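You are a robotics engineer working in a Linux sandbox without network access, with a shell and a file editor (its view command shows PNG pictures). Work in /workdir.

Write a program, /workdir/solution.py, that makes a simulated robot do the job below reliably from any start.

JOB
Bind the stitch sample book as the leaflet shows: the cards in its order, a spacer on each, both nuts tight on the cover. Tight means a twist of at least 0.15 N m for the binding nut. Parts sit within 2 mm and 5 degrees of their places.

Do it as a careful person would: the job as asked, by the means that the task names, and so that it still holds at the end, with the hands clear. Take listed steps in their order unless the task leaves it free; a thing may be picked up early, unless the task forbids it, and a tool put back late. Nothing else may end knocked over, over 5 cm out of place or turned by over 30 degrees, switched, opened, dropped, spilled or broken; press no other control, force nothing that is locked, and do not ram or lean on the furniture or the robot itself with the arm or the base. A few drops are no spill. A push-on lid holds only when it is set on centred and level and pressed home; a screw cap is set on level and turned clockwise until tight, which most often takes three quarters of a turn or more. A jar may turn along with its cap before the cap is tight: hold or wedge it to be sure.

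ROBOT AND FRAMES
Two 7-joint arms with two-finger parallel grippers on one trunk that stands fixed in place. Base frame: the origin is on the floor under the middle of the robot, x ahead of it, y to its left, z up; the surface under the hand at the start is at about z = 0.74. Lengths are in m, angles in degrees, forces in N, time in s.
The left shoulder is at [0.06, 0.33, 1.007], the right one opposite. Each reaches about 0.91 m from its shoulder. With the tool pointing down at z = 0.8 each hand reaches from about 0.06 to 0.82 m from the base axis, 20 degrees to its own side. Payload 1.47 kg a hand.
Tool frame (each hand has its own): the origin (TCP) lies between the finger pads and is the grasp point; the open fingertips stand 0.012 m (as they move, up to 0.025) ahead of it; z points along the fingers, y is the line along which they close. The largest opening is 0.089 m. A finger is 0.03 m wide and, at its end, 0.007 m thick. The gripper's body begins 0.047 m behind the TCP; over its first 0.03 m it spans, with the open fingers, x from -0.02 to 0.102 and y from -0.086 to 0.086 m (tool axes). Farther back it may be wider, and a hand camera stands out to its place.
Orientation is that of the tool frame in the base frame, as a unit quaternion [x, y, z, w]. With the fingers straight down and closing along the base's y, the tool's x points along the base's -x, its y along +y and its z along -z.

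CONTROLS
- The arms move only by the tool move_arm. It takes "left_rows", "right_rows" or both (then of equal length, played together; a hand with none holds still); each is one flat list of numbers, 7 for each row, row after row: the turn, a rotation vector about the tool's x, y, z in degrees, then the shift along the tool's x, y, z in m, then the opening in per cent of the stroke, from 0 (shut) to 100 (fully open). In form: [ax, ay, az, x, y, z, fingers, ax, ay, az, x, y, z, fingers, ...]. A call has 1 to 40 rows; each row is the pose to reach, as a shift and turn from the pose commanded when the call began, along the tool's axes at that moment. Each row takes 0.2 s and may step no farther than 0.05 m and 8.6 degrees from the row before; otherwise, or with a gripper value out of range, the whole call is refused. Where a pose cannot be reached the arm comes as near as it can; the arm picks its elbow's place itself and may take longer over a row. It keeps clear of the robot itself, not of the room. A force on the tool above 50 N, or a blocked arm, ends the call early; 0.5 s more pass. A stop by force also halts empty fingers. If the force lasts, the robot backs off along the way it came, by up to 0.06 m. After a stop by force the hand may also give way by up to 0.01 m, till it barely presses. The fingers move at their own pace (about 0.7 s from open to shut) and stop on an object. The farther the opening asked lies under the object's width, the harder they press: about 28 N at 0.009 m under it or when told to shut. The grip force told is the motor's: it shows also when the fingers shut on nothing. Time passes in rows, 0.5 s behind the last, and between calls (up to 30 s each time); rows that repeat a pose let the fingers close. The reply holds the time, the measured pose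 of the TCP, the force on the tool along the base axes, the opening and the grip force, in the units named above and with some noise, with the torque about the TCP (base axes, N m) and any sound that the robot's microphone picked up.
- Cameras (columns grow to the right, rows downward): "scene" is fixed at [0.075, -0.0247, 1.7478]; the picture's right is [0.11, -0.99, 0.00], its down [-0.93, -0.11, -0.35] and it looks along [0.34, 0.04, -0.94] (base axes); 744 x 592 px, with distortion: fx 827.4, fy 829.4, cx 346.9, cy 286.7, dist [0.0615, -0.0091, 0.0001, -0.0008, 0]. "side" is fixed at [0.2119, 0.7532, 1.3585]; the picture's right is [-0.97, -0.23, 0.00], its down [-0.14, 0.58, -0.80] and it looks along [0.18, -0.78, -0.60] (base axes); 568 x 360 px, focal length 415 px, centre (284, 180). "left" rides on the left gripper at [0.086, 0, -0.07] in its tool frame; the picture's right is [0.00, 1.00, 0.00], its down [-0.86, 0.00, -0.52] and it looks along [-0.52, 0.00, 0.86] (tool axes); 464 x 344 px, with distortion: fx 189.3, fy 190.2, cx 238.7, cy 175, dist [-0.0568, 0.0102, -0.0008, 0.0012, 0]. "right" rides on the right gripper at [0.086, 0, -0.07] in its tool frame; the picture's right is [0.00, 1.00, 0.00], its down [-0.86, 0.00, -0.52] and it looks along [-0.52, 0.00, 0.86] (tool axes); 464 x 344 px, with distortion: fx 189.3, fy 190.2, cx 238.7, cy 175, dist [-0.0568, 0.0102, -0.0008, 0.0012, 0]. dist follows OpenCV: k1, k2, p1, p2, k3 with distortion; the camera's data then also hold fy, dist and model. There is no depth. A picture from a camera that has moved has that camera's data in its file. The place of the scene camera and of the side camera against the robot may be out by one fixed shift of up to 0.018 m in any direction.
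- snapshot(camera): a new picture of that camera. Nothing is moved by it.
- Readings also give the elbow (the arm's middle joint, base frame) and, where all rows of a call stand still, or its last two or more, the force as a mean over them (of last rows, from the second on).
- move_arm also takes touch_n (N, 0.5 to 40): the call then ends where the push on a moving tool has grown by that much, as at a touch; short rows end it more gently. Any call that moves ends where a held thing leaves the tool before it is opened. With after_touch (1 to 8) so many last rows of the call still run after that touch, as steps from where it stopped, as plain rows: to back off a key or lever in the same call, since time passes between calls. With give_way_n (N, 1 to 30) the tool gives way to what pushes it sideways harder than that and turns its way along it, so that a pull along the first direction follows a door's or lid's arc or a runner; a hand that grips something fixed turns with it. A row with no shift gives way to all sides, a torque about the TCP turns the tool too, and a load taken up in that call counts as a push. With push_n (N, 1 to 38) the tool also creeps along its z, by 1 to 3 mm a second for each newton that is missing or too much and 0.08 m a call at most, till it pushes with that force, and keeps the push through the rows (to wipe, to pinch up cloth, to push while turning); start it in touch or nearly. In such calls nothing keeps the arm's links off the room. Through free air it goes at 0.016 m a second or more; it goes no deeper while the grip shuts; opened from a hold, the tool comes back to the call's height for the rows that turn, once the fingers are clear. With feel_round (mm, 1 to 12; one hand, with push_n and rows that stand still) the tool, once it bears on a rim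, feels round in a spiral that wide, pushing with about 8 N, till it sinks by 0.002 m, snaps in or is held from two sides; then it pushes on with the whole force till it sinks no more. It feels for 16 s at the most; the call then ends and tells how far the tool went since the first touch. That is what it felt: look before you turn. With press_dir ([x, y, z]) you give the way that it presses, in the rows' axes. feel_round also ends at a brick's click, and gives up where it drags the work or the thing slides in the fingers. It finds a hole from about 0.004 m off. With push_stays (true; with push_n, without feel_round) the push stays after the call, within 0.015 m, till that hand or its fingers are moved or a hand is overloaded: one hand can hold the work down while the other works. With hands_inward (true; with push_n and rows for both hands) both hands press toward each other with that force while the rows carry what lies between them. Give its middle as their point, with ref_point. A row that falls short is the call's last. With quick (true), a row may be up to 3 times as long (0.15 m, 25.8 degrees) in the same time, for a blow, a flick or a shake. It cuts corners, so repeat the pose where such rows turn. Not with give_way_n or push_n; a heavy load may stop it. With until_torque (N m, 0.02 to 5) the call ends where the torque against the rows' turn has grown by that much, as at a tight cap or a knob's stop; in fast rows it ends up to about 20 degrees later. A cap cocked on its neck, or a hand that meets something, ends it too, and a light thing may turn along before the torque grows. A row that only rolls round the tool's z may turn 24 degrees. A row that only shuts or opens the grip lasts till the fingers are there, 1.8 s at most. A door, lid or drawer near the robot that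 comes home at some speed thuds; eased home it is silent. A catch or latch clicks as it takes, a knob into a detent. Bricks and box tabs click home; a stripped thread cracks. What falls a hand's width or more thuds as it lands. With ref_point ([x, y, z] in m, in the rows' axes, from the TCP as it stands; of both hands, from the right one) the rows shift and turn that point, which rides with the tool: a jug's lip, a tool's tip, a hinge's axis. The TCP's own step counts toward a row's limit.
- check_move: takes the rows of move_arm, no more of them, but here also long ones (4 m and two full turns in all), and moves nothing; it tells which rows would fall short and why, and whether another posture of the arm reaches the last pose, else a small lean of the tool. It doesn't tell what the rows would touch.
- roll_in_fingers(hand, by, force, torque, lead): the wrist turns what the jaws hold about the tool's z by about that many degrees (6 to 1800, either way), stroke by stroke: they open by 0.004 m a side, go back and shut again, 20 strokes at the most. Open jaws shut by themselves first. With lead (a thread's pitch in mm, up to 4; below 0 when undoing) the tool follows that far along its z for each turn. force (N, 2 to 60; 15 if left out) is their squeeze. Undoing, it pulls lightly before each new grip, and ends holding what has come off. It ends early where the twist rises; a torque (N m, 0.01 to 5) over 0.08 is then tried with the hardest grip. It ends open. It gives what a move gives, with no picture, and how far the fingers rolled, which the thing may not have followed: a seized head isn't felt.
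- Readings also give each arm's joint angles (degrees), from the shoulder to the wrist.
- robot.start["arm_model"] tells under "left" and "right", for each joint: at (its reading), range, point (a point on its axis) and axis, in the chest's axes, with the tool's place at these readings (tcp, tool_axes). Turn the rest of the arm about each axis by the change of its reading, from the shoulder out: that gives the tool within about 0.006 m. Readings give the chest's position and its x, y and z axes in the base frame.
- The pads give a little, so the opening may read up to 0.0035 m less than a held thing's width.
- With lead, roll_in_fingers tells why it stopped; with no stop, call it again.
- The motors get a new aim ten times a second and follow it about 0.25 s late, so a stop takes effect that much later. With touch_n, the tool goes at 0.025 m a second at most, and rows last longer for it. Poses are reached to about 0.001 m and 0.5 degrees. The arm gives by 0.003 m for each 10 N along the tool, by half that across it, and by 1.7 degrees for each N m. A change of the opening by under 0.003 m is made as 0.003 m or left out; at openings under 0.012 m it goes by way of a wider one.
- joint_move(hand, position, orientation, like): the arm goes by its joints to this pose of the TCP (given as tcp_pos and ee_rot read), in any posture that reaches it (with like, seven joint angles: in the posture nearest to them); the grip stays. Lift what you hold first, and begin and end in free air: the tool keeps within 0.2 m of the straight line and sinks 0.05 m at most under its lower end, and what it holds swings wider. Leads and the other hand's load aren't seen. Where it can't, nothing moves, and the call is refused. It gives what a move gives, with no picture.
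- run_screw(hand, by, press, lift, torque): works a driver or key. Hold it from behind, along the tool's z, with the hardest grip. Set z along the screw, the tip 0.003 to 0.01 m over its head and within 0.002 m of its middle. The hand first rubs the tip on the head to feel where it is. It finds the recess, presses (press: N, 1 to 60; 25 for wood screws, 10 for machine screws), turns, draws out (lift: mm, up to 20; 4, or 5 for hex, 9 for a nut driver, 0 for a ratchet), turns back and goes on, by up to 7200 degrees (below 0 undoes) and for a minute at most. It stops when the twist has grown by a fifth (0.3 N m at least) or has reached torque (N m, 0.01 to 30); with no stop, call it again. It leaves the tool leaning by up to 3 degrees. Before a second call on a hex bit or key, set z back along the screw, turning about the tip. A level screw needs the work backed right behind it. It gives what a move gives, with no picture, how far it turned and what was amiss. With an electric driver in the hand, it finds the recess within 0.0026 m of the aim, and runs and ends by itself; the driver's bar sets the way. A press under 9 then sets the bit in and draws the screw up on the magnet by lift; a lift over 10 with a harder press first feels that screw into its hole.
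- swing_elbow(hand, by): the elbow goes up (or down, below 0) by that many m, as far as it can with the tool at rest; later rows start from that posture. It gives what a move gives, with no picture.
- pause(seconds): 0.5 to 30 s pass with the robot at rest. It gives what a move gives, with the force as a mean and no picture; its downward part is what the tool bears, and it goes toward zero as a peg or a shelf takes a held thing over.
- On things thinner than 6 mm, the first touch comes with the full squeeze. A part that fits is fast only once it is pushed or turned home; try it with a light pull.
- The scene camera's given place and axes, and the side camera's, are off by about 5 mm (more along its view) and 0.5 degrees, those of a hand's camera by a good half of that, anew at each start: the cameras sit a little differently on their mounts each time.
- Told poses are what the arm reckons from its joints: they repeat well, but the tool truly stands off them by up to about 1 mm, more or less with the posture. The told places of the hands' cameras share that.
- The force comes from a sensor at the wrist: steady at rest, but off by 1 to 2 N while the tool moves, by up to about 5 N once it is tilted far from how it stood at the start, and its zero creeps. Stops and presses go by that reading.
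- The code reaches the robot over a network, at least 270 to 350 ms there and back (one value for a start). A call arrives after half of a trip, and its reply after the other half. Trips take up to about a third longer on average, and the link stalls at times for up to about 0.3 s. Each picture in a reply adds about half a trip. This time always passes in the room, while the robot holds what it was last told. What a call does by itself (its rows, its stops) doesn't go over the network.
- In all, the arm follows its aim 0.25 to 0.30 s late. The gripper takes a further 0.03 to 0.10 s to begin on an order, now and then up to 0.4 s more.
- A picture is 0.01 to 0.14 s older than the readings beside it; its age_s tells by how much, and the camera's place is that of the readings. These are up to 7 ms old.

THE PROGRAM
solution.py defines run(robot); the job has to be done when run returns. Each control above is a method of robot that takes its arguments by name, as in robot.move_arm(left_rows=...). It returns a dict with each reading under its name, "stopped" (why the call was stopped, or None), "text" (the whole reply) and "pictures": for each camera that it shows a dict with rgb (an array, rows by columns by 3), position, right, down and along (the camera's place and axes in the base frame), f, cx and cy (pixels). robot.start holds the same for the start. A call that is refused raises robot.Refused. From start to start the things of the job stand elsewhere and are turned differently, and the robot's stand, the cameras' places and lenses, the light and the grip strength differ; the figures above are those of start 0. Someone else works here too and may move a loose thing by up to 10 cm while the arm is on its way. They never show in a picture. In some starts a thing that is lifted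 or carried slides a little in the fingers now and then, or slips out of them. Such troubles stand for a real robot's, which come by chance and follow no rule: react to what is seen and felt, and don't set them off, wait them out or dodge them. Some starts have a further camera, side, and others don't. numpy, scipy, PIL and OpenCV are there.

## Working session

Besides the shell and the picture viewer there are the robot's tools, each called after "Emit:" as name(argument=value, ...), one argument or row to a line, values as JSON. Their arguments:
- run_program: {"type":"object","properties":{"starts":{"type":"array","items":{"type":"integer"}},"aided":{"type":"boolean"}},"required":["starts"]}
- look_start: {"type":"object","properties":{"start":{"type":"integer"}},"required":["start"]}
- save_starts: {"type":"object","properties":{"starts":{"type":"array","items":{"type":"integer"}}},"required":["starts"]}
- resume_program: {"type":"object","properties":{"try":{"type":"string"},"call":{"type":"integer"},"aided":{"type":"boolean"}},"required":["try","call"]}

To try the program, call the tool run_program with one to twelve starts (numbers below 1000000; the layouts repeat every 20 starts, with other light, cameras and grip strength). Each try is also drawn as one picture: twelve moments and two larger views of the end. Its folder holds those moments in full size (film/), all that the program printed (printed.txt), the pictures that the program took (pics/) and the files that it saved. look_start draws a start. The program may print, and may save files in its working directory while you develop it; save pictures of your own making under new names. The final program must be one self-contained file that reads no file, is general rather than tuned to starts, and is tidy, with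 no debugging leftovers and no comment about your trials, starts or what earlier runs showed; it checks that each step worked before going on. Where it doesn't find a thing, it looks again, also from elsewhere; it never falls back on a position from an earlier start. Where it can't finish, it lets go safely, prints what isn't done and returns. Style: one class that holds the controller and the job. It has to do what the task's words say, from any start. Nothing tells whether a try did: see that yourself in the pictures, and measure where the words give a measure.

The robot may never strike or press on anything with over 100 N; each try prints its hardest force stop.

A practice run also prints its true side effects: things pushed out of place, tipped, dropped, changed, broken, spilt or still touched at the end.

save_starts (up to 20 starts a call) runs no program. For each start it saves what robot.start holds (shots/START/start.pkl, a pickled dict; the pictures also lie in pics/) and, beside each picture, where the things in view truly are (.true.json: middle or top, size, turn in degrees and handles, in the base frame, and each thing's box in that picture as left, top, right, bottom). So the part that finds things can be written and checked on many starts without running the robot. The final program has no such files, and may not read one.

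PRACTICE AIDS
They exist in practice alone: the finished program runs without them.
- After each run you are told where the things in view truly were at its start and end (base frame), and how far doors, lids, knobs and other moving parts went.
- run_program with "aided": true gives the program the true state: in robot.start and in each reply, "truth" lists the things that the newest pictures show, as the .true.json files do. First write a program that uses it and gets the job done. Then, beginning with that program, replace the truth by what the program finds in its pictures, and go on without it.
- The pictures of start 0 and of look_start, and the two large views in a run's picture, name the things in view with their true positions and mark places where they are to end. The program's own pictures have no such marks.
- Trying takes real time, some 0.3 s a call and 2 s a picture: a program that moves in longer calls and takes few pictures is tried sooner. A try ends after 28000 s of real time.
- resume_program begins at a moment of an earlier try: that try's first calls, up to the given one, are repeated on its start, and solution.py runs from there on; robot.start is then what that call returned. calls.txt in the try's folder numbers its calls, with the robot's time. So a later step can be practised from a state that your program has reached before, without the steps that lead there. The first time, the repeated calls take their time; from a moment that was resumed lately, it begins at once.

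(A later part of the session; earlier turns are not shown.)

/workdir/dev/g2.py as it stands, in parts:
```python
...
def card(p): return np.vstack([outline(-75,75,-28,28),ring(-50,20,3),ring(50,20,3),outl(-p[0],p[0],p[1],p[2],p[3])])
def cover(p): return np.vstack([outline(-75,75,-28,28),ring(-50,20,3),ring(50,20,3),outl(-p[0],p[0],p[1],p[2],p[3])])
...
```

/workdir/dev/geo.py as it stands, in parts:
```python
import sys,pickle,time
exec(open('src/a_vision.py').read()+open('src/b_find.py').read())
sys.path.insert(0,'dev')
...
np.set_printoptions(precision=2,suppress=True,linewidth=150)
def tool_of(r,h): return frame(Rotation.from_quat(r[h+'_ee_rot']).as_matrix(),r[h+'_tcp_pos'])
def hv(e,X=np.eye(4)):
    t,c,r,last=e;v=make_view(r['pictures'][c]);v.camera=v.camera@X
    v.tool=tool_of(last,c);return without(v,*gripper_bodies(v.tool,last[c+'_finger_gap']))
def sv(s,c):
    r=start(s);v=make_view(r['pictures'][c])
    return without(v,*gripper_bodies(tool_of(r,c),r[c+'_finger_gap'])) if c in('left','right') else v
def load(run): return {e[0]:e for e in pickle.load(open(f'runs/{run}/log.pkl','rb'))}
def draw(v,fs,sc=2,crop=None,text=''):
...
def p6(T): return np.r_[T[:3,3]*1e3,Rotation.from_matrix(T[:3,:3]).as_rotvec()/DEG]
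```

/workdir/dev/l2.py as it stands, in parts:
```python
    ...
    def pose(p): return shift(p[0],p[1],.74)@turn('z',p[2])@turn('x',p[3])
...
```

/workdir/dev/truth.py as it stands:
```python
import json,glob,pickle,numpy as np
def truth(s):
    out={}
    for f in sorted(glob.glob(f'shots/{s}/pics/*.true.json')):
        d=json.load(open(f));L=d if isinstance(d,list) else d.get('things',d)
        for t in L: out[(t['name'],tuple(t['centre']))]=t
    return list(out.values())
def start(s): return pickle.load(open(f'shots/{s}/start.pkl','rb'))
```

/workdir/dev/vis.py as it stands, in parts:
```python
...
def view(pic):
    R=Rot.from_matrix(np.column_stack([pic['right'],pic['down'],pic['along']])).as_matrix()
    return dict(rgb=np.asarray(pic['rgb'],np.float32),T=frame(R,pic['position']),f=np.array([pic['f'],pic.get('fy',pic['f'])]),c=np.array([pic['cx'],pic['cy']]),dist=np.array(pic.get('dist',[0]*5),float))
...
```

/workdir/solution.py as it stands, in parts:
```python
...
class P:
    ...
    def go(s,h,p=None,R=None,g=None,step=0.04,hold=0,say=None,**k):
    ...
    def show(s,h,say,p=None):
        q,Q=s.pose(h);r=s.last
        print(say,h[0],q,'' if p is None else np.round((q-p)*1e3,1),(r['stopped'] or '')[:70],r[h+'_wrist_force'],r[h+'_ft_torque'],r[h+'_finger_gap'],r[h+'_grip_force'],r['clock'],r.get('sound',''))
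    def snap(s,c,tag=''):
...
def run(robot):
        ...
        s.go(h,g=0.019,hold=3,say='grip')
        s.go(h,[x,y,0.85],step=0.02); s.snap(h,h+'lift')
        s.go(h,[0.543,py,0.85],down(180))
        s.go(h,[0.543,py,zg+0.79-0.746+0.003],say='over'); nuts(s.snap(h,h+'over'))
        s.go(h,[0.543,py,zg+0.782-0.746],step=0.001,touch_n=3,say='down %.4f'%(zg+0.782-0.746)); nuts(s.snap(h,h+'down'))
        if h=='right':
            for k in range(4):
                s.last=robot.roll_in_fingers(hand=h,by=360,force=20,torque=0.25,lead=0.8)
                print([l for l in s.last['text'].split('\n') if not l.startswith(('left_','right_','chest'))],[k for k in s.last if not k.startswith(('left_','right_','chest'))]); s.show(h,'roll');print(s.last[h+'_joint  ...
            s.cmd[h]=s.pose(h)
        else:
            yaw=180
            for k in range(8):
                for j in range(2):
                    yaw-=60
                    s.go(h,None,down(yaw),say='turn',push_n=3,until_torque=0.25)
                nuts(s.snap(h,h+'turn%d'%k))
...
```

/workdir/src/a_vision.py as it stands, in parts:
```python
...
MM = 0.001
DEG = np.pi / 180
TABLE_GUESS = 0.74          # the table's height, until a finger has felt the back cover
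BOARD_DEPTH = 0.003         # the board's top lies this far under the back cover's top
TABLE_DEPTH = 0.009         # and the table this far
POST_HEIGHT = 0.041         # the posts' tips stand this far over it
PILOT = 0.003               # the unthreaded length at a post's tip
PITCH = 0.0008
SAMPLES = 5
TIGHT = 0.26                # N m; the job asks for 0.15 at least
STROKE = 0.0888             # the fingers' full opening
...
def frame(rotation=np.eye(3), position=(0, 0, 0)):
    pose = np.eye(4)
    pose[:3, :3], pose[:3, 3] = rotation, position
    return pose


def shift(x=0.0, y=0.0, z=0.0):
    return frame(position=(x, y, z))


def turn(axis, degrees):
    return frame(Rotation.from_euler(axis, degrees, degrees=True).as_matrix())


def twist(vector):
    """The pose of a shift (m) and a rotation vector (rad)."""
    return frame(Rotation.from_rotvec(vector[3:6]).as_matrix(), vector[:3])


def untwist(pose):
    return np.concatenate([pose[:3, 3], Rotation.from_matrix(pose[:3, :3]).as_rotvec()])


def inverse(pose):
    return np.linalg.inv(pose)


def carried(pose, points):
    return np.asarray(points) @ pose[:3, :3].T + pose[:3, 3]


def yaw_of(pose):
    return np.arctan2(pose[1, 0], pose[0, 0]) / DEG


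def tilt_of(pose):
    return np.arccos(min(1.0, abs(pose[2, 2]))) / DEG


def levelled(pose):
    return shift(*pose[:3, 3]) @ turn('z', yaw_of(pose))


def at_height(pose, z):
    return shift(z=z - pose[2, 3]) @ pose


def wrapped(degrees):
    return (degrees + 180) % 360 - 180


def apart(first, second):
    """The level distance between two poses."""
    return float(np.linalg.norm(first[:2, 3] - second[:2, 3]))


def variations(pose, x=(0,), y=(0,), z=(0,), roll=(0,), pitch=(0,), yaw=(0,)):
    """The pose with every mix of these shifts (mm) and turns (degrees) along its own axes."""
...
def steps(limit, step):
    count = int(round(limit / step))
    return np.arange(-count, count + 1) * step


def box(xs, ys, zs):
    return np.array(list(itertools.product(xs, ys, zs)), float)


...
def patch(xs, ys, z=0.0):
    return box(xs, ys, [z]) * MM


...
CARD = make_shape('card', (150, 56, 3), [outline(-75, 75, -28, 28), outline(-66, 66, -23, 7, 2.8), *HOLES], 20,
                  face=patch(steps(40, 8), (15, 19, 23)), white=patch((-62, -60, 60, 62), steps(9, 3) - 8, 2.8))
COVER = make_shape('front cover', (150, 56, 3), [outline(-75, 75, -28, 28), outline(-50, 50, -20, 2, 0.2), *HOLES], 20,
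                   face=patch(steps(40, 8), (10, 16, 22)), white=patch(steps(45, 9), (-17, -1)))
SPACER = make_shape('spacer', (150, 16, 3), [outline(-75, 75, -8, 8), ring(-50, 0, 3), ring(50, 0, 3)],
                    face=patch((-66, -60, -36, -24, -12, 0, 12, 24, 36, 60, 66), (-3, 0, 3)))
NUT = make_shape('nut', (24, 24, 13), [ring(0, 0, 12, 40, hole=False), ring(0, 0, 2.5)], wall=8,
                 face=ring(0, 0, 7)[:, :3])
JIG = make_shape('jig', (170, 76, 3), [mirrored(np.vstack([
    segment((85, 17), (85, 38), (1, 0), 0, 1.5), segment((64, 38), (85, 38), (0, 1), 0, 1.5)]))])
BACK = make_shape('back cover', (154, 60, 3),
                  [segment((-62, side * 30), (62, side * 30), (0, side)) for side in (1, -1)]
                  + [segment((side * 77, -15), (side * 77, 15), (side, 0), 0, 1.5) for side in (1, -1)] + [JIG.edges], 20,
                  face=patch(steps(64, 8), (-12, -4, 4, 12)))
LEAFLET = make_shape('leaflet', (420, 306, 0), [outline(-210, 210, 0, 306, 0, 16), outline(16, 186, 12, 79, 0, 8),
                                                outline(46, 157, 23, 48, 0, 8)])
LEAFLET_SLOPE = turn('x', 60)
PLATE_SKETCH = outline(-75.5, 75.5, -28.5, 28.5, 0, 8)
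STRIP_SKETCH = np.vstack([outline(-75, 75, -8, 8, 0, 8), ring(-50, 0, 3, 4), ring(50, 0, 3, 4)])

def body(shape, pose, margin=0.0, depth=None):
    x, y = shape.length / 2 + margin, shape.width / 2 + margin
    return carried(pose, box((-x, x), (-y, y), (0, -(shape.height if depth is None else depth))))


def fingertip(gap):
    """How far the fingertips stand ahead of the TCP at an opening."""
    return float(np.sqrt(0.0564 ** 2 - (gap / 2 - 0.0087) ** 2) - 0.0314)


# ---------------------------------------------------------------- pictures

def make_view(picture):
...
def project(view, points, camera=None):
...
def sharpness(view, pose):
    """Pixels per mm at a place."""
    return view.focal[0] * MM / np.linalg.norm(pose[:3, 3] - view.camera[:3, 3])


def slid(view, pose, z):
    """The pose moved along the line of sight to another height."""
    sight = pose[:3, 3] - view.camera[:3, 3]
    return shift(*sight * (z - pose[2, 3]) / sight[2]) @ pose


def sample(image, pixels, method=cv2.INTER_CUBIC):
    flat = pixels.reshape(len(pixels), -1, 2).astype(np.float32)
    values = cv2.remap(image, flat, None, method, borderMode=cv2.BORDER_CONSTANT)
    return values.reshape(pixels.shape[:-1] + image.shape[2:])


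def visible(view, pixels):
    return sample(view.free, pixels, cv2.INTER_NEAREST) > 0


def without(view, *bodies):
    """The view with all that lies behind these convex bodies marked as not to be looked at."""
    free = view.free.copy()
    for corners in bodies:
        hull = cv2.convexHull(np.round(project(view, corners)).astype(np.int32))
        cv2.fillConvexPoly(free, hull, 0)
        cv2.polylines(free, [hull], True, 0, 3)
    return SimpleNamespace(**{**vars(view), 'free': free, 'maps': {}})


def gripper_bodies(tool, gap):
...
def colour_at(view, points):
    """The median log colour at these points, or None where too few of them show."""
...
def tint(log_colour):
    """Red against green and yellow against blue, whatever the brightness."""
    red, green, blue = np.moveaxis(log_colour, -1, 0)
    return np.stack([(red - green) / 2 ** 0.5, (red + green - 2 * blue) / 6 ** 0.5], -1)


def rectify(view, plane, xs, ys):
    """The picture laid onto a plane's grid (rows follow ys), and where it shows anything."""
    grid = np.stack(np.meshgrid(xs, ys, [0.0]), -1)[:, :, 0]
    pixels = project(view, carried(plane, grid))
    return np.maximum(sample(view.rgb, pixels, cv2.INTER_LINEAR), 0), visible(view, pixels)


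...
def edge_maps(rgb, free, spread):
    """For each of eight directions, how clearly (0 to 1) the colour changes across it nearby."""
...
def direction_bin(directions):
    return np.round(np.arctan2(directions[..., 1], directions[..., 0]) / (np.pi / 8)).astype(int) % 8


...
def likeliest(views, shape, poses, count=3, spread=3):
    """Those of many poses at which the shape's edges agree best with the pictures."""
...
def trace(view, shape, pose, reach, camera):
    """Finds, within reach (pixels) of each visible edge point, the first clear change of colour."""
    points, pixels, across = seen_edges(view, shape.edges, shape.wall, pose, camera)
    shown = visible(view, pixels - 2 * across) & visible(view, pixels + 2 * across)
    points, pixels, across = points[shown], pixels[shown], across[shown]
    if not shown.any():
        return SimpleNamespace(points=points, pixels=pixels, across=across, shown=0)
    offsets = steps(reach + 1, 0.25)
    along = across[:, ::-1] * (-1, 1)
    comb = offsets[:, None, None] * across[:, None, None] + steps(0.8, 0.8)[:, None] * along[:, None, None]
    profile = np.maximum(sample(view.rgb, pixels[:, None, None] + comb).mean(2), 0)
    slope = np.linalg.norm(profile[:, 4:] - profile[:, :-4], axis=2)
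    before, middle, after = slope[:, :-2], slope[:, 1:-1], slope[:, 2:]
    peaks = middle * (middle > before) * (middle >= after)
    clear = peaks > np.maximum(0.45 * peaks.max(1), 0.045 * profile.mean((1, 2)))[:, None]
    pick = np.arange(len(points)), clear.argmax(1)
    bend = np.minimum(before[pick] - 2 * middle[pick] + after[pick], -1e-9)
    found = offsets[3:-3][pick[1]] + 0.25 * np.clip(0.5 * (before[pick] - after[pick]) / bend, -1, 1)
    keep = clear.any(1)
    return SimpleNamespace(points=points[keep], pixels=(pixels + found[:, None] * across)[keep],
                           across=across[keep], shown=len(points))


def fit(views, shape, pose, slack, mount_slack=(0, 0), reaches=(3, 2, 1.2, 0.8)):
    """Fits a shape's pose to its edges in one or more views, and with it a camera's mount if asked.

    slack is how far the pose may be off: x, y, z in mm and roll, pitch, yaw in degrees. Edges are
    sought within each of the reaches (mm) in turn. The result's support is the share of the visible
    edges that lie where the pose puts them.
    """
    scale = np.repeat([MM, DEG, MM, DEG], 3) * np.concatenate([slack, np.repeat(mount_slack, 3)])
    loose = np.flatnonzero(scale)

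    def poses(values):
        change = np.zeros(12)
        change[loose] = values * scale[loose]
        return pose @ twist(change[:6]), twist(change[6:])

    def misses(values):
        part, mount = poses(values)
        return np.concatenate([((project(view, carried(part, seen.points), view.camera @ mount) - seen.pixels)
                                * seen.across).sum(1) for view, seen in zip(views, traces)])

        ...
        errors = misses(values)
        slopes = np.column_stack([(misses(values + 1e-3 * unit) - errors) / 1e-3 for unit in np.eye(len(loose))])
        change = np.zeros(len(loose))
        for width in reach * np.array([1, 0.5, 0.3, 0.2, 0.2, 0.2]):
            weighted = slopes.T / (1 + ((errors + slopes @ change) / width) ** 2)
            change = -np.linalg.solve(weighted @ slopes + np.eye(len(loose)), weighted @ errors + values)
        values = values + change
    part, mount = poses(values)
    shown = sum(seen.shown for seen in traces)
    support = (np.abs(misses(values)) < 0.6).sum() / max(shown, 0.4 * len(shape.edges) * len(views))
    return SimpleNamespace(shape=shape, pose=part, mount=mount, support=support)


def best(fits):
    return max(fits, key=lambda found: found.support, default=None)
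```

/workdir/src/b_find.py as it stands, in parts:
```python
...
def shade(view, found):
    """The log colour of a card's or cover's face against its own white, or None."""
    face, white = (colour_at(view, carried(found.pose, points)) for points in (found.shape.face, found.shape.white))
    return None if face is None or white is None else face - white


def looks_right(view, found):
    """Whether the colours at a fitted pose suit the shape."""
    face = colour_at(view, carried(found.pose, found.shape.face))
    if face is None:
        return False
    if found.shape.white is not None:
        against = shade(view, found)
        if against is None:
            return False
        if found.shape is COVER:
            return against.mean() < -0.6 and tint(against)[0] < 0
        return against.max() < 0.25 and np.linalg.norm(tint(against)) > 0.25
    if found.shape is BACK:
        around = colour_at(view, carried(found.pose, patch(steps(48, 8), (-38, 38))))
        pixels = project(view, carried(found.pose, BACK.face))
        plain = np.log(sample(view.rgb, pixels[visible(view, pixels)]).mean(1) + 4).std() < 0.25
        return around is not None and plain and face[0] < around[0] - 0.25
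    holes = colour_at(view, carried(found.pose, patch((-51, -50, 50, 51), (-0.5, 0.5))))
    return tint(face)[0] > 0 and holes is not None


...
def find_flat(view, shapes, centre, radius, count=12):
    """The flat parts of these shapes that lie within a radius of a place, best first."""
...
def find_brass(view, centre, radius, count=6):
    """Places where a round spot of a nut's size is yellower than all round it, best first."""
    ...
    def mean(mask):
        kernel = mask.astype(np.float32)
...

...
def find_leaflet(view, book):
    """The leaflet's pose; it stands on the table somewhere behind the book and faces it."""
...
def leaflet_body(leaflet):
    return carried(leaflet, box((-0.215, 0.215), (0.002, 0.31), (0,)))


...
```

```bash
cd /workdir; python3 - <<'EOF'
import re
p='src/a_vision.py';s=open(p).read()
s=s.replace("""        return SimpleNamespace(points=points, pixels=pixels, across=across, shown=0)
""","""        return SimpleNamespace(points=points, pixels=pixels, across=across, endwise=endwise, shown=endwise)
""")
s=s.replace("""    points, pixels, across = points[shown], pixels[shown], across[shown]
""","""    points, pixels, across = points[shown], pixels[shown], across[shown]
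    endwise = np.abs(shape.edges[shown, 3]) > 0.7
""")
s=s.replace("""                           across=across[keep], shown=len(points))""","""                           across=across[keep], endwise=endwise[keep], shown=endwise)""")
s=s.replace("""    shown = sum(seen.shown for seen in traces)
    support = (np.abs(misses(values)) < 0.6).sum() / max(shown, 0.4 * len(shape.edges) * len(views))
    return SimpleNamespace(shape=shape, pose=part, mount=mount, support=support)
""","""    agree = np.concatenate([seen.endwise for seen in traces])[np.abs(misses(values)) < 0.6]
    shown, whole = np.concatenate([seen.shown for seen in traces]), np.abs(shape.edges[:, 3]) > 0.7
    shares = [(agree == kind).sum() / max((shown == kind).sum(), 0.45 * (whole == kind).sum() * len(views))
              for kind in (True, False)]
    return SimpleNamespace(shape=shape, pose=part, mount=mount, support=float(np.sqrt(np.prod(shares))))
""")
s=s.replace("""    edges that lie where the pose puts them.
""","""    edges that lie where the pose puts them, with those along the shape and across it counted alike.
""")
s=s.replace("""        hull = cv2.convexHull(np.round(project(view, corners)).astype(np.int32))
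        cv2.fillConvexPoly(free, hull, 0)
        cv2.polylines(free, [hull], True, 0, 3)
""","""        ahead = corners[(corners - view.camera[:3, 3]) @ view.camera[:3, 2] > 0.01]
        if len(ahead) > 2:
            hull = cv2.convexHull(np.round(project(view, ahead)).astype(np.int32))
            cv2.fillConvexPoly(free, hull, 0)
            cv2.polylines(free, [hull], True, 0, 3)
""")
open(p,'w').write(s)
p='src/b_find.py';s=open(p).read()
s=s.replace("""    holes = colour_at(view, carried(found.pose, patch((-51, -50, 50, 51), (-0.5, 0.5))))
    return tint(face)[0] > 0 and holes is not None
""","""    return np.linalg.norm(tint(face) - TAN) < 0.3
""")
s=s.replace("""    return carried(leaflet, box((-0.215, 0.215), (0.002, 0.31), (0,)))""","""    return carried(leaflet, box(steps(0.215, 0.043), np.linspace(0.006, 0.31, 9), (0,)))""")
open(p,'w').write(s)
p='src/a_vision.py';s=open(p).read()
s=s.replace("LEAFLET_SLOPE = turn('x', 60)\n","LEAFLET_SLOPE = turn('x', 60)\nTAN = np.array([0.15, 0.28])    # a spacer's tint\n")
open(p,'w').write(s)
EOF
cat > dev/f2.py <<'EOF'
from geo import *
names={'sample card':CARD,'front cover':COVER,'back cover':BACK,'spacer strip':SPACER,'binding nut':NUT}
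tints={}
for s in range(20):
    TT=truth(s);T=[t for t in TT if t['name'] in names];b=[t for t in TT if 'board' in t['name']][0]['centre']
    book=shift(b[0]+.075,b[1],.749)@turn('z',-90)
    vs={c:sv(s,c) for c in('scene','left','right')}
    t0=time.time();Ls={c:find_leaflet(v,book) for c,v in vs.items()};L=best(Ls.values())
    print(s,'leaflet',{c:round(l.support,2) for c,l in Ls.items()},(L.pose[:3,3]-book[:3,3])*1e3,round(yaw_of(L.pose)),'%.1fs'%(time.time()-t0))
    for c,v in vs.items():
        v=without(v,leaflet_body(L.pose))
        fs=find_flat(v,(CARD,COVER,BACK),(.5,-.05,.756),.45,16)+find_flat(v,(SPACER,),(.5,-.05,.758),.45,16)+find_brass(v,(.5,-.05,.757),.5)
        out=[]
        for f in fs:
            rel=f.pose[:2,3]-b[:2]
            ref={CARD.name:[(-.1,-.285),(.1,-.285),(-.1,.285),(0,.285),(.1,.285)],COVER.name:[(0,-.285)],BACK.name:[(.075,0)],SPACER.name:[(-.068,.055*k) for k in range(-2,3)],NUT.name:[np.array(t['centre'][:2])-b[:2] for t in T if 'nut' in t['name']]}[f.shape.name]
            d=np.linalg.norm(np.array(ref)-rel,axis=1);e=d.min()
            flip=f.shape.white is not None and abs(wrapped(yaw_of(f.pose)+90))>20
            out.append('%s%.2f%s%s'%(f.shape.name[0],f.support,'' if e<.025 else '!!','F' if flip else ''))
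            if e<.025 and f.shape is CARD: tints.setdefault(int(d.argmin()),[]).append(tint(shade(v,f)))
            if e<.025 and f.shape is COVER: tints.setdefault(5,[]).append(tint(shade(v,f)))
            if e<.025 and f.shape is SPACER: tints.setdefault(6,[]).append(tint(colour_at(v,carried(f.pose,SPACER.face))))
        print('   ',c[0],' '.join(out))
for k,t in sorted(tints.items()): t=np.array(t);print(k,len(t),t.mean(0),t.std(0),t.min(0),t.max(0))
EOF
python3 dev/f2.py
```

```text
0 leaflet {'scene': 0.81, 'left': 0.97, 'right': 0.92} [126.88 -33.06  -3.36] -91 2.4s
    s c1.00 c0.99 c0.99 c0.98 f0.98 b0.87 f0.61!! f0.48!!F s1.00 s1.00 s1.00 s1.00 s1.00 s0.62 s0.62 s0.60 s0.53 s0.48 n0.63 n0.29!! n0.27!! n0.24!! n0.22!! n0.20!!
    l c0.97 c0.93 c0.89 b0.85 c0.83 s0.97 s0.93 s0.92 s0.90 s0.87 s0.71!! s0.59 s0.55 s0.48 n0.62 n0.32 n0.21!! n0.21!! n0.20!! n0.18!!
    r b0.92 c0.89 n0.31!! n0.28!! n0.19!! n0.19!! n0.19!! n0.19!!
1 leaflet {'scene': 0.97, 'left': 0.37, 'right': 0.4} [153.24 112.42  -3.72] -88 2.4s
    s b0.96 c0.92 c0.90 s1.00 s1.00 s1.00 s1.00 s1.00 s0.60!! s0.54 s0.49 n0.62 n0.39 n0.33!! n0.27!! n0.22!! n0.19!!
    l c1.00 c0.96 c0.69 b0.67 s1.00 s0.99 s0.99 s0.92 s0.91 s0.59 s0.54 s0.50 s0.46 n0.60 n0.38 n0.36!! n0.22!! n0.21!! n0.21!!
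    r c0.99 c0.98 f0.83 b0.73 b0.48!! s1.00 s0.97 s0.97 s0.61 s0.59 s0.55 s0.55 s0.53!! s0.52 s0.48!! s0.45 n0.62 n0.41 n0.26!! n0.25!! n0.20!! n0.19!!
2 leaflet {'scene': 0.9, 'left': 0.91, 'right': 0.97} [149.13 -84.01  -1.92] -91 2.5s
    s c0.99 c0.99 c0.98 f0.83 b0.72 s1.00 s1.00 s1.00 s0.97 s0.94 s0.60 s0.59 s0.52 s0.51 s0.50 s0.49!! n0.61 n0.34!! n0.25!! n0.25!! n0.19!! n0.18!!
    l c0.88 c0.81 c0.69 b0.68 c0.65 s0.86 s0.79 s0.78 s0.75 s0.73 s0.65 s0.63 s0.57 s0.52 s0.50 s0.49!! n0.64 n0.21!! n0.21!! n0.19!! n0.19 n0.16!!
    r c1.00 c0.96 f0.95 b0.80 c0.50!!F s1.00 s1.00 s0.99 s0.97 s0.55 s0.49 n0.60 n0.26!! n0.25!! n0.25 n0.17!! n0.17!!
3 leaflet {'scene': 0.98, 'left': 0.87, 'right': 0.97} [122.51 -20.14   3.83] -84 2.7s
    s b0.97 c0.83 s1.00 s1.00 s1.00 s1.00 s0.99 s0.61 s0.58!! s0.58 s0.56!! s0.56!! s0.53 s0.52 s0.46!! n0.63 n0.39!! n0.35 n0.15!! n0.14!! n0.14!!
    l c0.98 c0.94 f0.88 c0.83 b0.81 f0.64!!F s1.00 s1.00 s0.99 s0.99 s0.97 s0.67 s0.60!! s0.50 s0.47 s0.45 n0.59 n0.41 n0.23!! n0.21!! n0.19!! n0.19!!
    r c0.98 c0.96 f0.86 c0.77 b0.76 s1.00 s0.99 s0.97 s0.97 s0.96 s0.70!! s0.58 s0.58 s0.55 n0.51 n0.35 n0.25!! n0.23!! n0.16!! n0.16!!
4 leaflet {'scene': 0.87, 'left': 0.99, 'right': 0.94} [150.18 -72.23  -4.71] -80 2.1s
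    s c0.98 c0.98 c0.98 c0.89 b0.82 f0.77 s1.00 s1.00 s0.99 s0.97 s0.94 s0.55!! s0.52!! s0.50!! s0.48!! s0.48!! n0.61 n0.29!! n0.26!! n0.19!! n0.18!! n0.18!!
    l c0.98 c0.97 c0.96 c0.89 b0.82 s1.00 s1.00 s1.00 s0.97 s0.94 s0.66 s0.65 s0.63 s0.63 s0.55 s0.47 n0.65 n0.33 n0.24!! n0.22!! n0.18!! n0.17!!
    r c0.98 c0.98 f0.94 b0.70 c0.52!!F s1.00 s1.00 s1.00 s0.62 s0.57!! s0.55 n0.58 n0.36 n0.27!! n0.25!! n0.23!! n0.19!!
5 leaflet {'scene': 0.77, 'left': 0.93, 'right': 0.92} [152.93 -25.    -8.28] -96 2.2s
    s c1.00 c1.00 c1.00 c1.00 c0.98 f0.94 b0.91 b0.45!! s1.00 s1.00 s1.00 s1.00 s0.98 s0.57!! s0.51 s0.45!! n0.64 n0.40 n0.30!! n0.28!! n0.20!! n0.18!!
    l c0.99 c0.91 b0.90 n0.65 n0.37!! n0.34 n0.25!! n0.23!! n0.22!!
    r c0.96 f0.69 b0.68 c0.49!! n0.59 n0.28!! n0.26!! n0.18!! n0.18!! n0.16!!
6 leaflet {'scene': 0.81, 'left': 0.93, 'right': 0.93} [148.18 -43.87  -7.22] -82 2.2s
    s c0.99 c0.98 c0.98 c0.96 b0.90 f0.88 c0.67 b0.52!! b0.51!! s0.99 s0.95 s0.93 s0.92 s0.79 s0.62 s0.61 s0.61 s0.58 s0.58 s0.51 n0.35 n0.30 n0.30!! n0.26!! n0.24!! n0.18!!
    l c0.98 c0.97 c0.71 b0.68 f0.56!!F f0.55!!F b0.45!! s1.00 s1.00 s0.98 s0.94 s0.91 s0.65!! s0.61 s0.61 s0.53 s0.49 n0.37 n0.37!! n0.28 n0.23!! n0.22!! n0.20!!
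    r f0.99 c0.97 c0.93 b0.87 c0.48!!F s1.00 s0.98 s0.98 s0.63 s0.53!! s0.51 s0.50 n0.33 n0.29 n0.29!! n0.28!! n0.22!! n0.19!!
7 leaflet {'scene': 0.96, 'left': 0.95, 'right': 0.95} [156.74 -83.5  -13.46] -93 2.2s
    s c0.96 c0.89 f0.87 s1.00 s1.00 s1.00 s0.66!! s0.64 s0.59 s0.57 s0.52 s0.51 s0.48 s0.47 n0.36 n0.31!! n0.26!! n0.20!! n0.20!! n0.19!!
    l c0.99 c0.98 c0.83 b0.76 f0.62!!F s0.98 s0.98 s0.97 s0.97 s0.95 s0.63!! s0.62 s0.56 s0.53 s0.48 s0.46 n0.32 n0.31 n0.19!! n0.18!! n0.17!! n0.16!!
    r c0.97 c0.95 f0.93 b0.69 c0.58!!F s1.00 s0.98 s0.97 s0.96 s0.65 s0.64!! s0.57 s0.57 s0.55 s0.50 s0.49 s0.49 n0.38 n0.32 n0.25!! n0.24!! n0.17!! n0.16!!
8 leaflet {'scene': 0.95, 'left': 0.94, 'right': 0.92} [152.68 -51.27  -5.31] -93 2.3s
    s c0.99 c0.90!! b0.86 s1.00 s1.00 s1.00 s1.00 s0.99 s0.62 s0.61 s0.59 s0.59!! s0.57!! s0.54!! s0.53 s0.48 n0.35 n0.33!! n0.25!! n0.18!! n0.16!! n0.15!!
    l c0.98 c0.93 c0.78 b0.76 f0.61!! s0.98 s0.91 s0.89 s0.88 s0.80 s0.69!! s0.64!! s0.61 s0.58 s0.54 s0.52 n0.44 n0.40 n0.21!! n0.19!! n0.19!! n0.18!!
    r c0.98 c0.97 c0.83 b0.81 f0.80 f0.56!!F s1.00 s1.00 s1.00 s0.97 s0.97 s0.72!! s0.56!! n0.41 n0.36 n0.24!! n0.21!! n0.17!! n0.17!!
9 leaflet {'scene': 0.94, 'left': 0.96, 'right': 0.96} [129.09 -27.15  -7.26] -89 2.2s
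    s c0.98 b0.98 f0.70 c0.52!! b0.49!! s1.00 s1.00 s1.00 s1.00 s0.99 s0.60 s0.54 s0.52 s0.50 s0.49 n0.64 n0.37 n0.33!! n0.28!! n0.16!! n0.15!!
    l c1.00 c0.98 c0.87 b0.82 f0.51!!F s1.00 s1.00 s0.99 s0.97 s0.95 s0.64 s0.64 s0.61 s0.59!! s0.56!! s0.54 s0.52!! s0.49 n0.58 n0.20!! n0.18!! n0.18 n0.17!! n0.17!!
    r c1.00 f0.97 c0.95 b0.84 b0.47!! s1.00 s0.97 s0.97 s0.61!! s0.59!! s0.58!! s0.53 s0.48 s0.47 n0.62 n0.28!! n0.27!! n0.26 n0.23!! n0.22!!
10 leaflet {'scene': 0.9, 'left': 0.96, 'right': 0.97} [151.72 -61.73  -6.18] -87 2.3s
    s c1.00 c0.99 c0.99 f0.87 b0.85 f0.50!! s1.00 s1.00 s1.00 s1.00 s1.00 s0.53!! s0.51!! s0.49!! s0.49!! s0.46!! n0.56!! n0.48 n0.38 n0.35!! n0.18!! n0.16!!
    l c0.93 c0.92 c0.90 c0.86 b0.86 f0.48 s1.00 s1.00 s1.00 s0.99 s0.97 s0.61 s0.61!! s0.58 s0.58 s0.58 n0.38 n0.32 n0.23!! n0.22!! n0.19!! n0.19!!
    r c1.00 c0.99 f0.84 b0.77 f0.47!!F s1.00 s1.00 s1.00 s0.99 s0.99 s0.61 s0.55 s0.48 n0.32 n0.30 n0.25!! n0.25!! n0.18!! n0.18!!
11 leaflet {'scene': 0.94, 'left': 0.9, 'right': 0.94} [121.39 -60.16 -11.42] -89 2.3s
    s c1.00 c0.91 f0.75 c0.74 s1.00 s1.00 s0.99 s0.93 s0.59 s0.48 s0.47 n0.36 n0.31!! n0.27!! n0.22!! n0.19!! n0.18!!
    l c1.00 c0.99 c0.98 c0.90 b0.88 f0.84 f0.62!! s1.00 s1.00 s0.99 s0.99 s0.97 s0.63!! s0.60!! s0.54!! s0.45 n0.32 n0.31 n0.22!! n0.22!! n0.17!! n0.17!!
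    r c0.98 c0.96 f0.86 b0.73 s1.00 s1.00 s1.00 s0.99 s0.96 s0.59!! s0.52!! s0.49 n0.30 n0.29 n0.26!! n0.24!! n0.19!! n0.15!!
12 leaflet {'scene': 0.99, 'left': 0.95, 'right': 0.39} [130.84  53.94   8.42] -87 2.3s
    s b0.99 c0.98 c0.97 f0.89 c0.84 f0.52!! f0.49!! s1.00 s1.00 s0.99 s0.79 s0.60!! s0.56!! s0.54!! s0.53!! s0.49!! n0.43 n0.33 n0.29!! n0.27!! n0.24!! n0.20!!
    l c0.99 c0.98 b0.95 c0.88 f0.86 c0.81 s1.00 s0.99 s0.97 s0.97 s0.95 s0.66!! s0.58 s0.57 s0.49 s0.48 s0.46 n0.31 n0.30 n0.21!! n0.21!! n0.20!! n0.20!!
    r c1.00 c0.99 f0.85 b0.81 s0.99 s0.99 s0.97 s0.54!! s0.53 s0.51 n0.34 n0.32 n0.27!! n0.25!! n0.23!! n0.19!!
13 leaflet {'scene': 0.89, 'left': 0.95, 'right': 0.99} [156.44 -50.02  -4.32] -88 2.2s
    s c0.98 c0.94 c0.92 b0.90 f0.77 c0.77 c0.53 s1.00 s1.00 s1.00 s0.99 s0.99 s0.53!! s0.50!! n0.64 n0.34!! n0.29 n0.27!! n0.23!! n0.19!!
    l c0.99 c0.92 b0.86 s0.62!! n0.62 n0.52!! n0.38 n0.22!! n0.15!! n0.15!!
    r c1.00 f0.93 b0.79 c0.55 s1.00 s1.00 s0.93 s0.91 s0.87 s0.57!! s0.47!! s0.45!! n0.56 n0.36 n0.28!! n0.27!! n0.19!! n0.18!!
14 leaflet {'scene': 0.96, 'left': 0.95, 'right': 0.96} [138.22 -23.65  -4.71] -96 2.1s
    s c1.00 c0.98 b0.98 c0.97 f0.96 c0.94 c0.83 f0.51!!F s1.00 s1.00 s1.00 s0.97 s0.85 s0.56!! s0.51!! s0.49!! n0.62 n0.61 n0.30!! n0.30!! n0.29!! n0.20!!
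    l b0.99 c0.98 c0.98 f0.91 c0.89 c0.86 f0.59!!F s1.00 s1.00 s1.00 s0.99 s0.98 s0.64 s0.63 s0.60!! s0.48 s0.45 n0.57 n0.56 n0.22!! n0.20!! n0.17!! n0.17!!
    r c0.98 c0.96 b0.90 f0.82 c0.73 s1.00 s1.00 s1.00 s1.00 s0.97 s0.72!! s0.55 s0.50 s0.49 n0.56 n0.52 n0.27!! n0.24!! n0.24!! n0.14!!
15 leaflet {'scene': 0.87, 'left': 0.93, 'right': 0.92} [151.33   0.08 -12.78] -90 2.2s
    s c0.99 c0.99 c0.98 c0.97 b0.84 f0.79 s1.00 s1.00 s1.00 s1.00 s0.99 s0.61 s0.54 s0.52 s0.51 n0.39 n0.36 n0.28!! n0.26!! n0.19!! n0.19!!
    l c0.96 c0.93 c0.87 b0.84 s0.46!! n0.38 n0.37!! n0.36 n0.25!! n0.22!! n0.20!!
    r c0.97 f0.91 b0.88 b0.56!! s0.45!! n0.40 n0.37 n0.29!! n0.27!! n0.22!! n0.18!!
16 leaflet {'scene': 0.87, 'left': 0.97, 'right': 0.96} [151.29   2.81  -4.7 ] -100 2.4s
    s c0.99 b0.97 c0.92 f0.90 c0.51!!F f0.50 c0.46!!F s1.00 s1.00 s1.00 s1.00 s1.00 s0.58 s0.56 s0.53 s0.45 n0.64 n0.36 n0.31!! n0.28!! n0.23!! n0.20!!
    l c1.00 c0.98 c0.96 c0.92 b0.82 c0.50!!F s1.00 s1.00 s0.97 s0.93 s0.87 s0.69 s0.66!! s0.63 s0.61 s0.57!! n0.63 n0.30 n0.26!! n0.21!! n0.21!! n0.17!!
    r c0.98 c0.95 f0.93 b0.87 c0.48!!F s0.98 s0.95 s0.53 s0.50 s0.50!! n0.61 n0.35 n0.27!! n0.25!! n0.21!! n0.19!!
17 leaflet {'scene': 0.94, 'left': 0.5, 'right': 0.43} [151.97  65.56   0.27] -87 2.1s
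    s c0.99 c0.99 b0.98 c0.95 c0.91 f0.84 c0.83 f0.61 s1.00 s1.00 s1.00 s1.00 s1.00 s0.45 n0.40 n0.36 n0.31!! n0.29!! n0.19!! n0.18!!
    l c0.88 c0.86 b0.83 c0.81 c0.68 f0.68 b0.58!! s0.97 s0.96 s0.95 s0.94 s0.89 s0.65 s0.62 s0.60 s0.51!! s0.49 n0.27 n0.24 n0.19!! n0.16!! n0.15!! n0.15!!
    r c1.00 c0.98 f0.84 b0.67 s0.96 s0.95 s0.94 s0.94 s0.79 s0.63 s0.59 s0.58 s0.47!! n0.33 n0.23!! n0.23!! n0.16!! n0.16!! n0.15!!
18 leaflet {'scene': 0.96, 'left': 0.42, 'right': 0.97} [146.9  -17.69  -1.79] -85 2.2s
    s b1.00 c0.98 c0.98 c0.97 c0.94 c0.88 f0.87 c0.50!!F s0.97 s0.97 s0.96 s0.95 s0.94 s0.58!! s0.49!! n0.63 n0.37 n0.31!! n0.28!! n0.19!! n0.18!!
    l c0.99 c0.97 c0.88 f0.84 b0.80 s1.00 s0.99 s0.99 s0.99 s0.92 s0.63 s0.60!! s0.52!! s0.46 s0.45 n0.49 n0.26 n0.20!! n0.19!! n0.18!! n0.18!!
    r b0.96 c0.95 c0.90 f0.85 c0.84 s1.00 s1.00 s1.00 s1.00 s0.99 s0.62!! s0.58 s0.57!! s0.50!! s0.48 n0.36 n0.21!! n0.20!! n0.15!! n0.14!! n0.14!!
19 leaflet {'scene': 0.91, 'left': 0.96, 'right': 0.97} [141.4   -7.    -9.77] -95 2.2s
    s c1.00 c0.96 b0.88 f0.81 s1.00 s1.00 s1.00 s0.99 s0.65!! s0.59 s0.58 s0.56!! s0.54!! n0.62 n0.43 n0.33!! n0.27!! n0.22!! n0.20!!
    l c1.00 c0.97 b0.94 c0.88 c0.60!!F c0.57!!F n0.63 n0.35!! n0.34 n0.23!! n0.22!! n0.18!!
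    r c1.00 c0.96 f0.95 b0.76 s1.00 s0.99 s0.97 s0.97 s0.93 s0.64 s0.57 s0.53!! s0.48 n0.59 n0.31 n0.26!! n0.25!! n0.18!! n0.16!!
0 34 [-0.26 -0.46] [0.01 0.01] [-0.28 -0.48] [-0.24 -0.43]
1 49 [0.11 0.66] [0.01 0.05] [0.09 0.5 ] [0.13 0.74]
2 32 [ 0.19 -0.31] [0.01 0.01] [ 0.16 -0.32] [ 0.2  -0.28]
3 34 [0.42 0.04] [0.01 0.01] [0.4  0.03] [0.44 0.05]
4 24 [-0.26  0.17] [0.02 0.01] [-0.29  0.13] [-0.2   0.19]
5 45 [-0.22 -0.29] [0.01 0.01] [-0.25 -0.33] [-0.18 -0.24]
6 408 [0.13 0.27] [0.03 0.07] [0.   0.02] [0.21 0.41]
```

```bash
cd /workdir; cat > src/b_find.py <<'EOF'


# ---------------------------------------------------------------- finding things

def peaks(score, floor, radius, count):
    """The rows and columns of the highest peaks that stand this many cells apart."""
    highest = cv2.dilate(score, np.ones((2 * radius + 1,) * 2, np.uint8))
    rows, columns = np.nonzero((score >= highest) & (score > floor))
    order = np.argsort(-score[rows, columns])[:count]
    return zip(rows[order], columns[order])


def distinct(fits, distance):
    kept = []
    for found in sorted(fits, key=lambda found: -found.support):
        if all(apart(found.pose, other.pose) > distance for other in kept):
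            kept.append(found)
    return kept


def sweep(view, sketch, centre, radius, count):
    """Level poses round a place, best first, at which the picture shows edges like the sketch's."""
    cell, border = 0.002, 45
    offsets = steps(radius, cell)
    rgb, free = rectify(view, shift(*centre), offsets, offsets)
    maps = np.pad(edge_maps(rgb, free, 3), ((0, 0), (border, border), (border, border)))
    score, yaws = np.zeros(free.shape, np.float32), np.zeros(free.shape)
    for yaw in range(0, 180, 3):
        corners = np.round(carried(turn('z', yaw), sketch[:, :3])[:, :2] / cell).astype(int) + border
        total = np.zeros_like(score)
        for direction, (column, row) in zip(direction_bin(carried(turn('z', yaw), sketch[:, 3:])), corners):
            total += maps[direction, row:row + len(offsets), column:column + len(offsets)]
        yaws[total > score] = yaw
        score = np.maximum(score, total)
    return [shift(*centre) @ shift(offsets[column], offsets[row]) @ turn('z', yaws[row, column])
            for row, column in peaks(score / len(sketch), 0.2, 3, count)]


def shade(view, found):
    """The log colour of a card's or cover's face against its own white, or None."""
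    face, white = (colour_at(view, carried(found.pose, points)) for points in (found.shape.face, found.shape.white))
    return None if face is None or white is None else face - white


def looks_right(view, found):
    """Whether the colours at a flat part's fitted pose suit its shape."""
    face = colour_at(view, carried(found.pose, found.shape.face))
    if face is None:
        return False
    if found.shape is SPACER:
        return np.linalg.norm(tint(face) - TAN) < 0.3
    if found.shape is BACK:
        around = colour_at(view, carried(found.pose, patch(steps(48, 8), (-38, 38))))
        pixels = project(view, carried(found.pose, BACK.face))
        plain = np.log(np.maximum(sample(view.rgb, pixels[visible(view, pixels)]).mean(1), 1)).std() < 0.25
        return around is not None and plain and face[0] < around[0] - 0.25
    against = shade(view, found)
    if against is None:
        return False
    if found.shape is COVER:
        return against.mean() < -0.6 and tint(against).max() < 0
    return against.max() < 0.25 and np.linalg.norm(tint(against)) > 0.2


def loose_fit(view, shape, pose):
    """Fits a flat part that may lie at another height or tilted."""
    rolls = (0,) if shape is SPACER else steps(12, 6)
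    guesses = np.concatenate([variations(slid(view, pose, pose[2, 3] + rise * MM), steps(3, 3), steps(3, 3),
                                         roll=rolls, pitch=steps(8, 4), yaw=steps(2, 2))
                              for rise in (-14, -9, -4, 0, 5, 12)])
    return best(fit([view], shape, guess, (3, 3, 3, 1 if shape is SPACER else 4, 3, 2))
                for guess in likeliest([view], shape, guesses))


def find_flat(view, shapes, centre, radius, count):
    """The flat parts of these shapes that lie within a radius of a place, best first."""
    fits = []
    for pose in sweep(view, STRIP_SKETCH if SPACER in shapes else PLATE_SKETCH, centre, radius + 0.08, count):
        options = [fit([view], shape, pose @ turn('z', half), (3, 3, 4, 0.5, 0.5, 2))
                   for shape in shapes for half in ((0,) if shape.white is None else (0, 180))]
        found = best(option for option in options if looks_right(view, option))
        if found and 0.2 < found.support < 0.85 and sharpness(view, pose) > 0.8:
            found = best([found, loose_fit(view, found.shape, found.pose)])
        if found and found.support > (0.65 if found.shape is BACK else 0.74) and looks_right(view, found):
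            found.tint = tint(shade(view, found)) if found.shape is CARD else None
            fits.append(found)
    return distinct(fits, 0.012)


def yellowness(rgb):
    return tint(np.log(rgb + 8))[..., 1].astype(np.float32)


def brass_spots(view, centre, radius, count):
    """Places, best first, where a round spot of a nut's size is yellower than all round it."""
    cell = 0.0015
    offsets = steps(radius, cell)
    rgb, free = rectify(view, shift(*centre), offsets, offsets)
    yellow, free = yellowness(cv2.GaussianBlur(rgb, (0, 0), 1)), free.astype(np.float32)
    x, y = np.meshgrid(steps(0.024, cell), steps(0.024, cell))
    distance, sector = np.hypot(x, y), np.floor(np.arctan2(y, x) / (np.pi / 4)) % 8

    def mean(mask):
        kernel = mask.astype(np.float32)
        return cv2.filter2D(yellow * free, -1, kernel) / np.maximum(cv2.filter2D(free, -1, kernel), 0.6 * mask.sum())

    around = np.sort([mean((distance > 0.018) & (distance < 0.024) & (sector == k)) for k in range(8)], 0)[-2]
    score = (mean(distance < 0.01) - around).astype(np.float32)
    return [shift(*centre) @ shift(offsets[column], offsets[row]) for row, column in peaks(score, 0.1, 8, count)]


def find_nuts(views, centre, radius, count, rises=(-6, -3, 0, 3)):
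    """The nuts within a radius of a place, best first; rises (mm) are heights to try against the place's."""
    tilts = [np.eye(4)] + [turn('z', way) @ turn('x', tilt) for tilt in (10, 22, 34, 45) for way in range(0, 360, 30)]
    fits = []
    for spot in brass_spots(views[0], centre, radius, count):
        middles = np.concatenate([variations(slid(views[0], spot, centre[2] + rise * MM), steps(4, 2), steps(4, 2))
                                  for rise in rises])
        guesses = np.concatenate([middles @ tilt @ shift(z=NUT.wall / 2) for tilt in tilts])
        found = best(fit(views, NUT, guess, (2, 2, 2, 10, 10, 0), reaches=(2, 1.5, 1, 0.8))
                     for guess in likeliest(views, NUT, guesses, 4, 1))
        face = colour_at(views[0], carried(found.pose, NUT.face))
        if found.support > 0.5 and face is not None and tint(face)[1] > 0.35:
            found.tint = None
            fits.append(found)
    return distinct(fits, 0.015)


def posts_side(views, book):
    """Above zero where the posts stand on the +y side of the back cover's pose, else below."""
    evidence = 0.0
    for view, side, x in itertools.product(views, (1, -1), (50, -50)):
        post, left, right = (colour_at(view, carried(book, box((x + dx,), (side * 20 + dy,), np.arange(24, 40, 2)) * MM))
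                             for dx, dy in ((0, 0), (6, 6), (-6, -6)))
        if post is not None and left is not None and right is not None:
            evidence += side * max(0.0, tint(post)[1] - max(tint(left)[1], tint(right)[1]))
    return evidence


def find_post(view, guess):
    """The pose of a post's tip, seen from straight above against the dark cover, or None."""
    offsets = steps(0.006, 0.00025)
    rgb, free = rectify(view, guess @ shift(z=-PILOT), offsets, offsets)
    brass = rgb[..., 0] - rgb[..., 2]
    low, high = np.percentile(brass, (30, 97))
    weight = np.clip((brass - low) / (high - low + 1e-6) * 2.5 - 0.5, 0, 1)
    if not free.all() or high - low < 15 or not 8 < weight.sum() * 0.25 ** 2 < 45:
        return None
    return guess @ shift(weight.sum(0) @ offsets / weight.sum(), weight.sum(1) @ offsets / weight.sum())


def find_leaflet(view, foot):
    """Fits the leaflet, which stands on the table somewhere near a pose for the middle of its foot."""
    guesses = variations(foot, steps(240, 8), steps(96, 6), yaw=steps(24, 2)) @ LEAFLET_SLOPE
    fits = []
    for rough in likeliest([view], LEAFLET, guesses, 6, 7):
        near = variations(rough @ inverse(LEAFLET_SLOPE), steps(9, 3), steps(9, 3), steps(6, 3), yaw=steps(2, 1))
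        fits.append(fit([view], LEAFLET, likeliest([view], LEAFLET, near @ LEAFLET_SLOPE, 1)[0], (4, 4, 4, 1, 1, 1)))
    return best(fits)


def read_order(view, leaflet, tints):
    """The cards' tints in the order of the leaflet's steps 2 to 6, or None where that isn't plain."""
    strength, counts = np.linalg.norm(tints, axis=1), []
    for step in range(1, SAMPLES + 1):
        left, bottom = -201 + 100.5 * (step % 4), 186 - 89 * (step // 4)
        rgb, free = rectify(view, leaflet, (left + np.arange(4, 97, 0.7)) * MM, (bottom + np.arange(22, 68, 0.7)) * MM)
        if free.mean() < 0.9:
            return None
        colours = np.log(rgb[free] + 4)
        paper = np.median(colours[colours.sum(1) >= np.percentile(colours.sum(1), 80)], 0)
        seen = tint(colours - paper)
        along = seen @ tints.T / strength
        off_hue = np.arccos(np.clip(along / (np.linalg.norm(seen, axis=1, keepdims=True) + 1e-9), -1, 1)) / DEG
        counts.append((np.clip(along / strength - 0.3, 0, 0.7) ** 2 * np.exp(-(off_hue / 16) ** 2)).sum(0))
    shares = np.array(counts) / (np.sum(counts, 0) + 1e-9)
    panels, cards = linear_sum_assignment(-np.log(shares + 1e-3))
    note('shares', np.round(shares[:, cards], 2).tolist())  # DEV
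    return tints[cards] if (shares.argmax(0)[cards] == panels).all() else None
EOF
cat > src/c_job.py <<'EOF'


# ---------------------------------------------------------------- the controller and the job

HANDS = {'left': 1, 'right': -1}
DOWN = turn('x', 180)
GRIPPER_HULL = np.vstack([box((-0.016, 0.016), (-0.03, 0.03), (0.025,)), box((-0.02,), (-0.086, 0.086), (-0.047,)),
                          box((0.11,), (-0.03, 0.03), (-0.047, -0.11)), box((-0.05,), (-0.05, 0.05), (-0.11,))])


class Binder:
    """Finds the parts, stacks them on the posts and tightens the nuts, with whichever hand is nearer."""

    def __init__(self, robot):
        self.robot, self.readings = robot, robot.start
        self.arms = {hand: self.describe_arm(hand) for hand in HANDS}
        self.hand = None        # the hand that is out at work
        self.held = None        # the shape that it holds, and that part's pose in the tool frame
        self.book = shift(z=TABLE_GUESS + TABLE_DEPTH)
        self.leaflet = None
        self.loose = []         # the parts last seen lying about
        self.layers = 0         # how many parts are on the posts
        self.nutted = []        # the x of each post that has its nut
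        self.to_do = ['finding the back cover', 'reading the leaflet']

    def describe_arm(self, hand):
        model, start = self.readings['arm_model'][hand], self.readings
        points, axis = np.array(model['point']), np.array(model['tool_axes'][2])
        wrist = points[5] - model['tcp']
        tool = self.measured(hand)
        return SimpleNamespace(
            shoulder=points[1] @ np.array(start['chest axes']) + start['chest position'],
            span=np.linalg.norm(points[3] - points[1]) + np.linalg.norm(points[5] - points[3]),
            behind=wrist @ axis, aside=np.linalg.norm(np.cross(wrist, axis)),
            sense=np.sign(axis @ model['axis'][6]), aim=tool, gap=start[hand + '_finger_gap'],
            camera=inverse(tool) @ make_view(start['pictures'][hand]).camera, mount=np.eye(4), book=None)

    # ------------------------------------------------------------ what an arm can do

    @property
    def arm(self):
        return self.arms[self.hand]

    def reading(self, name):
        return self.readings[f'{self.hand}_{name}']

    def measured(self, hand):
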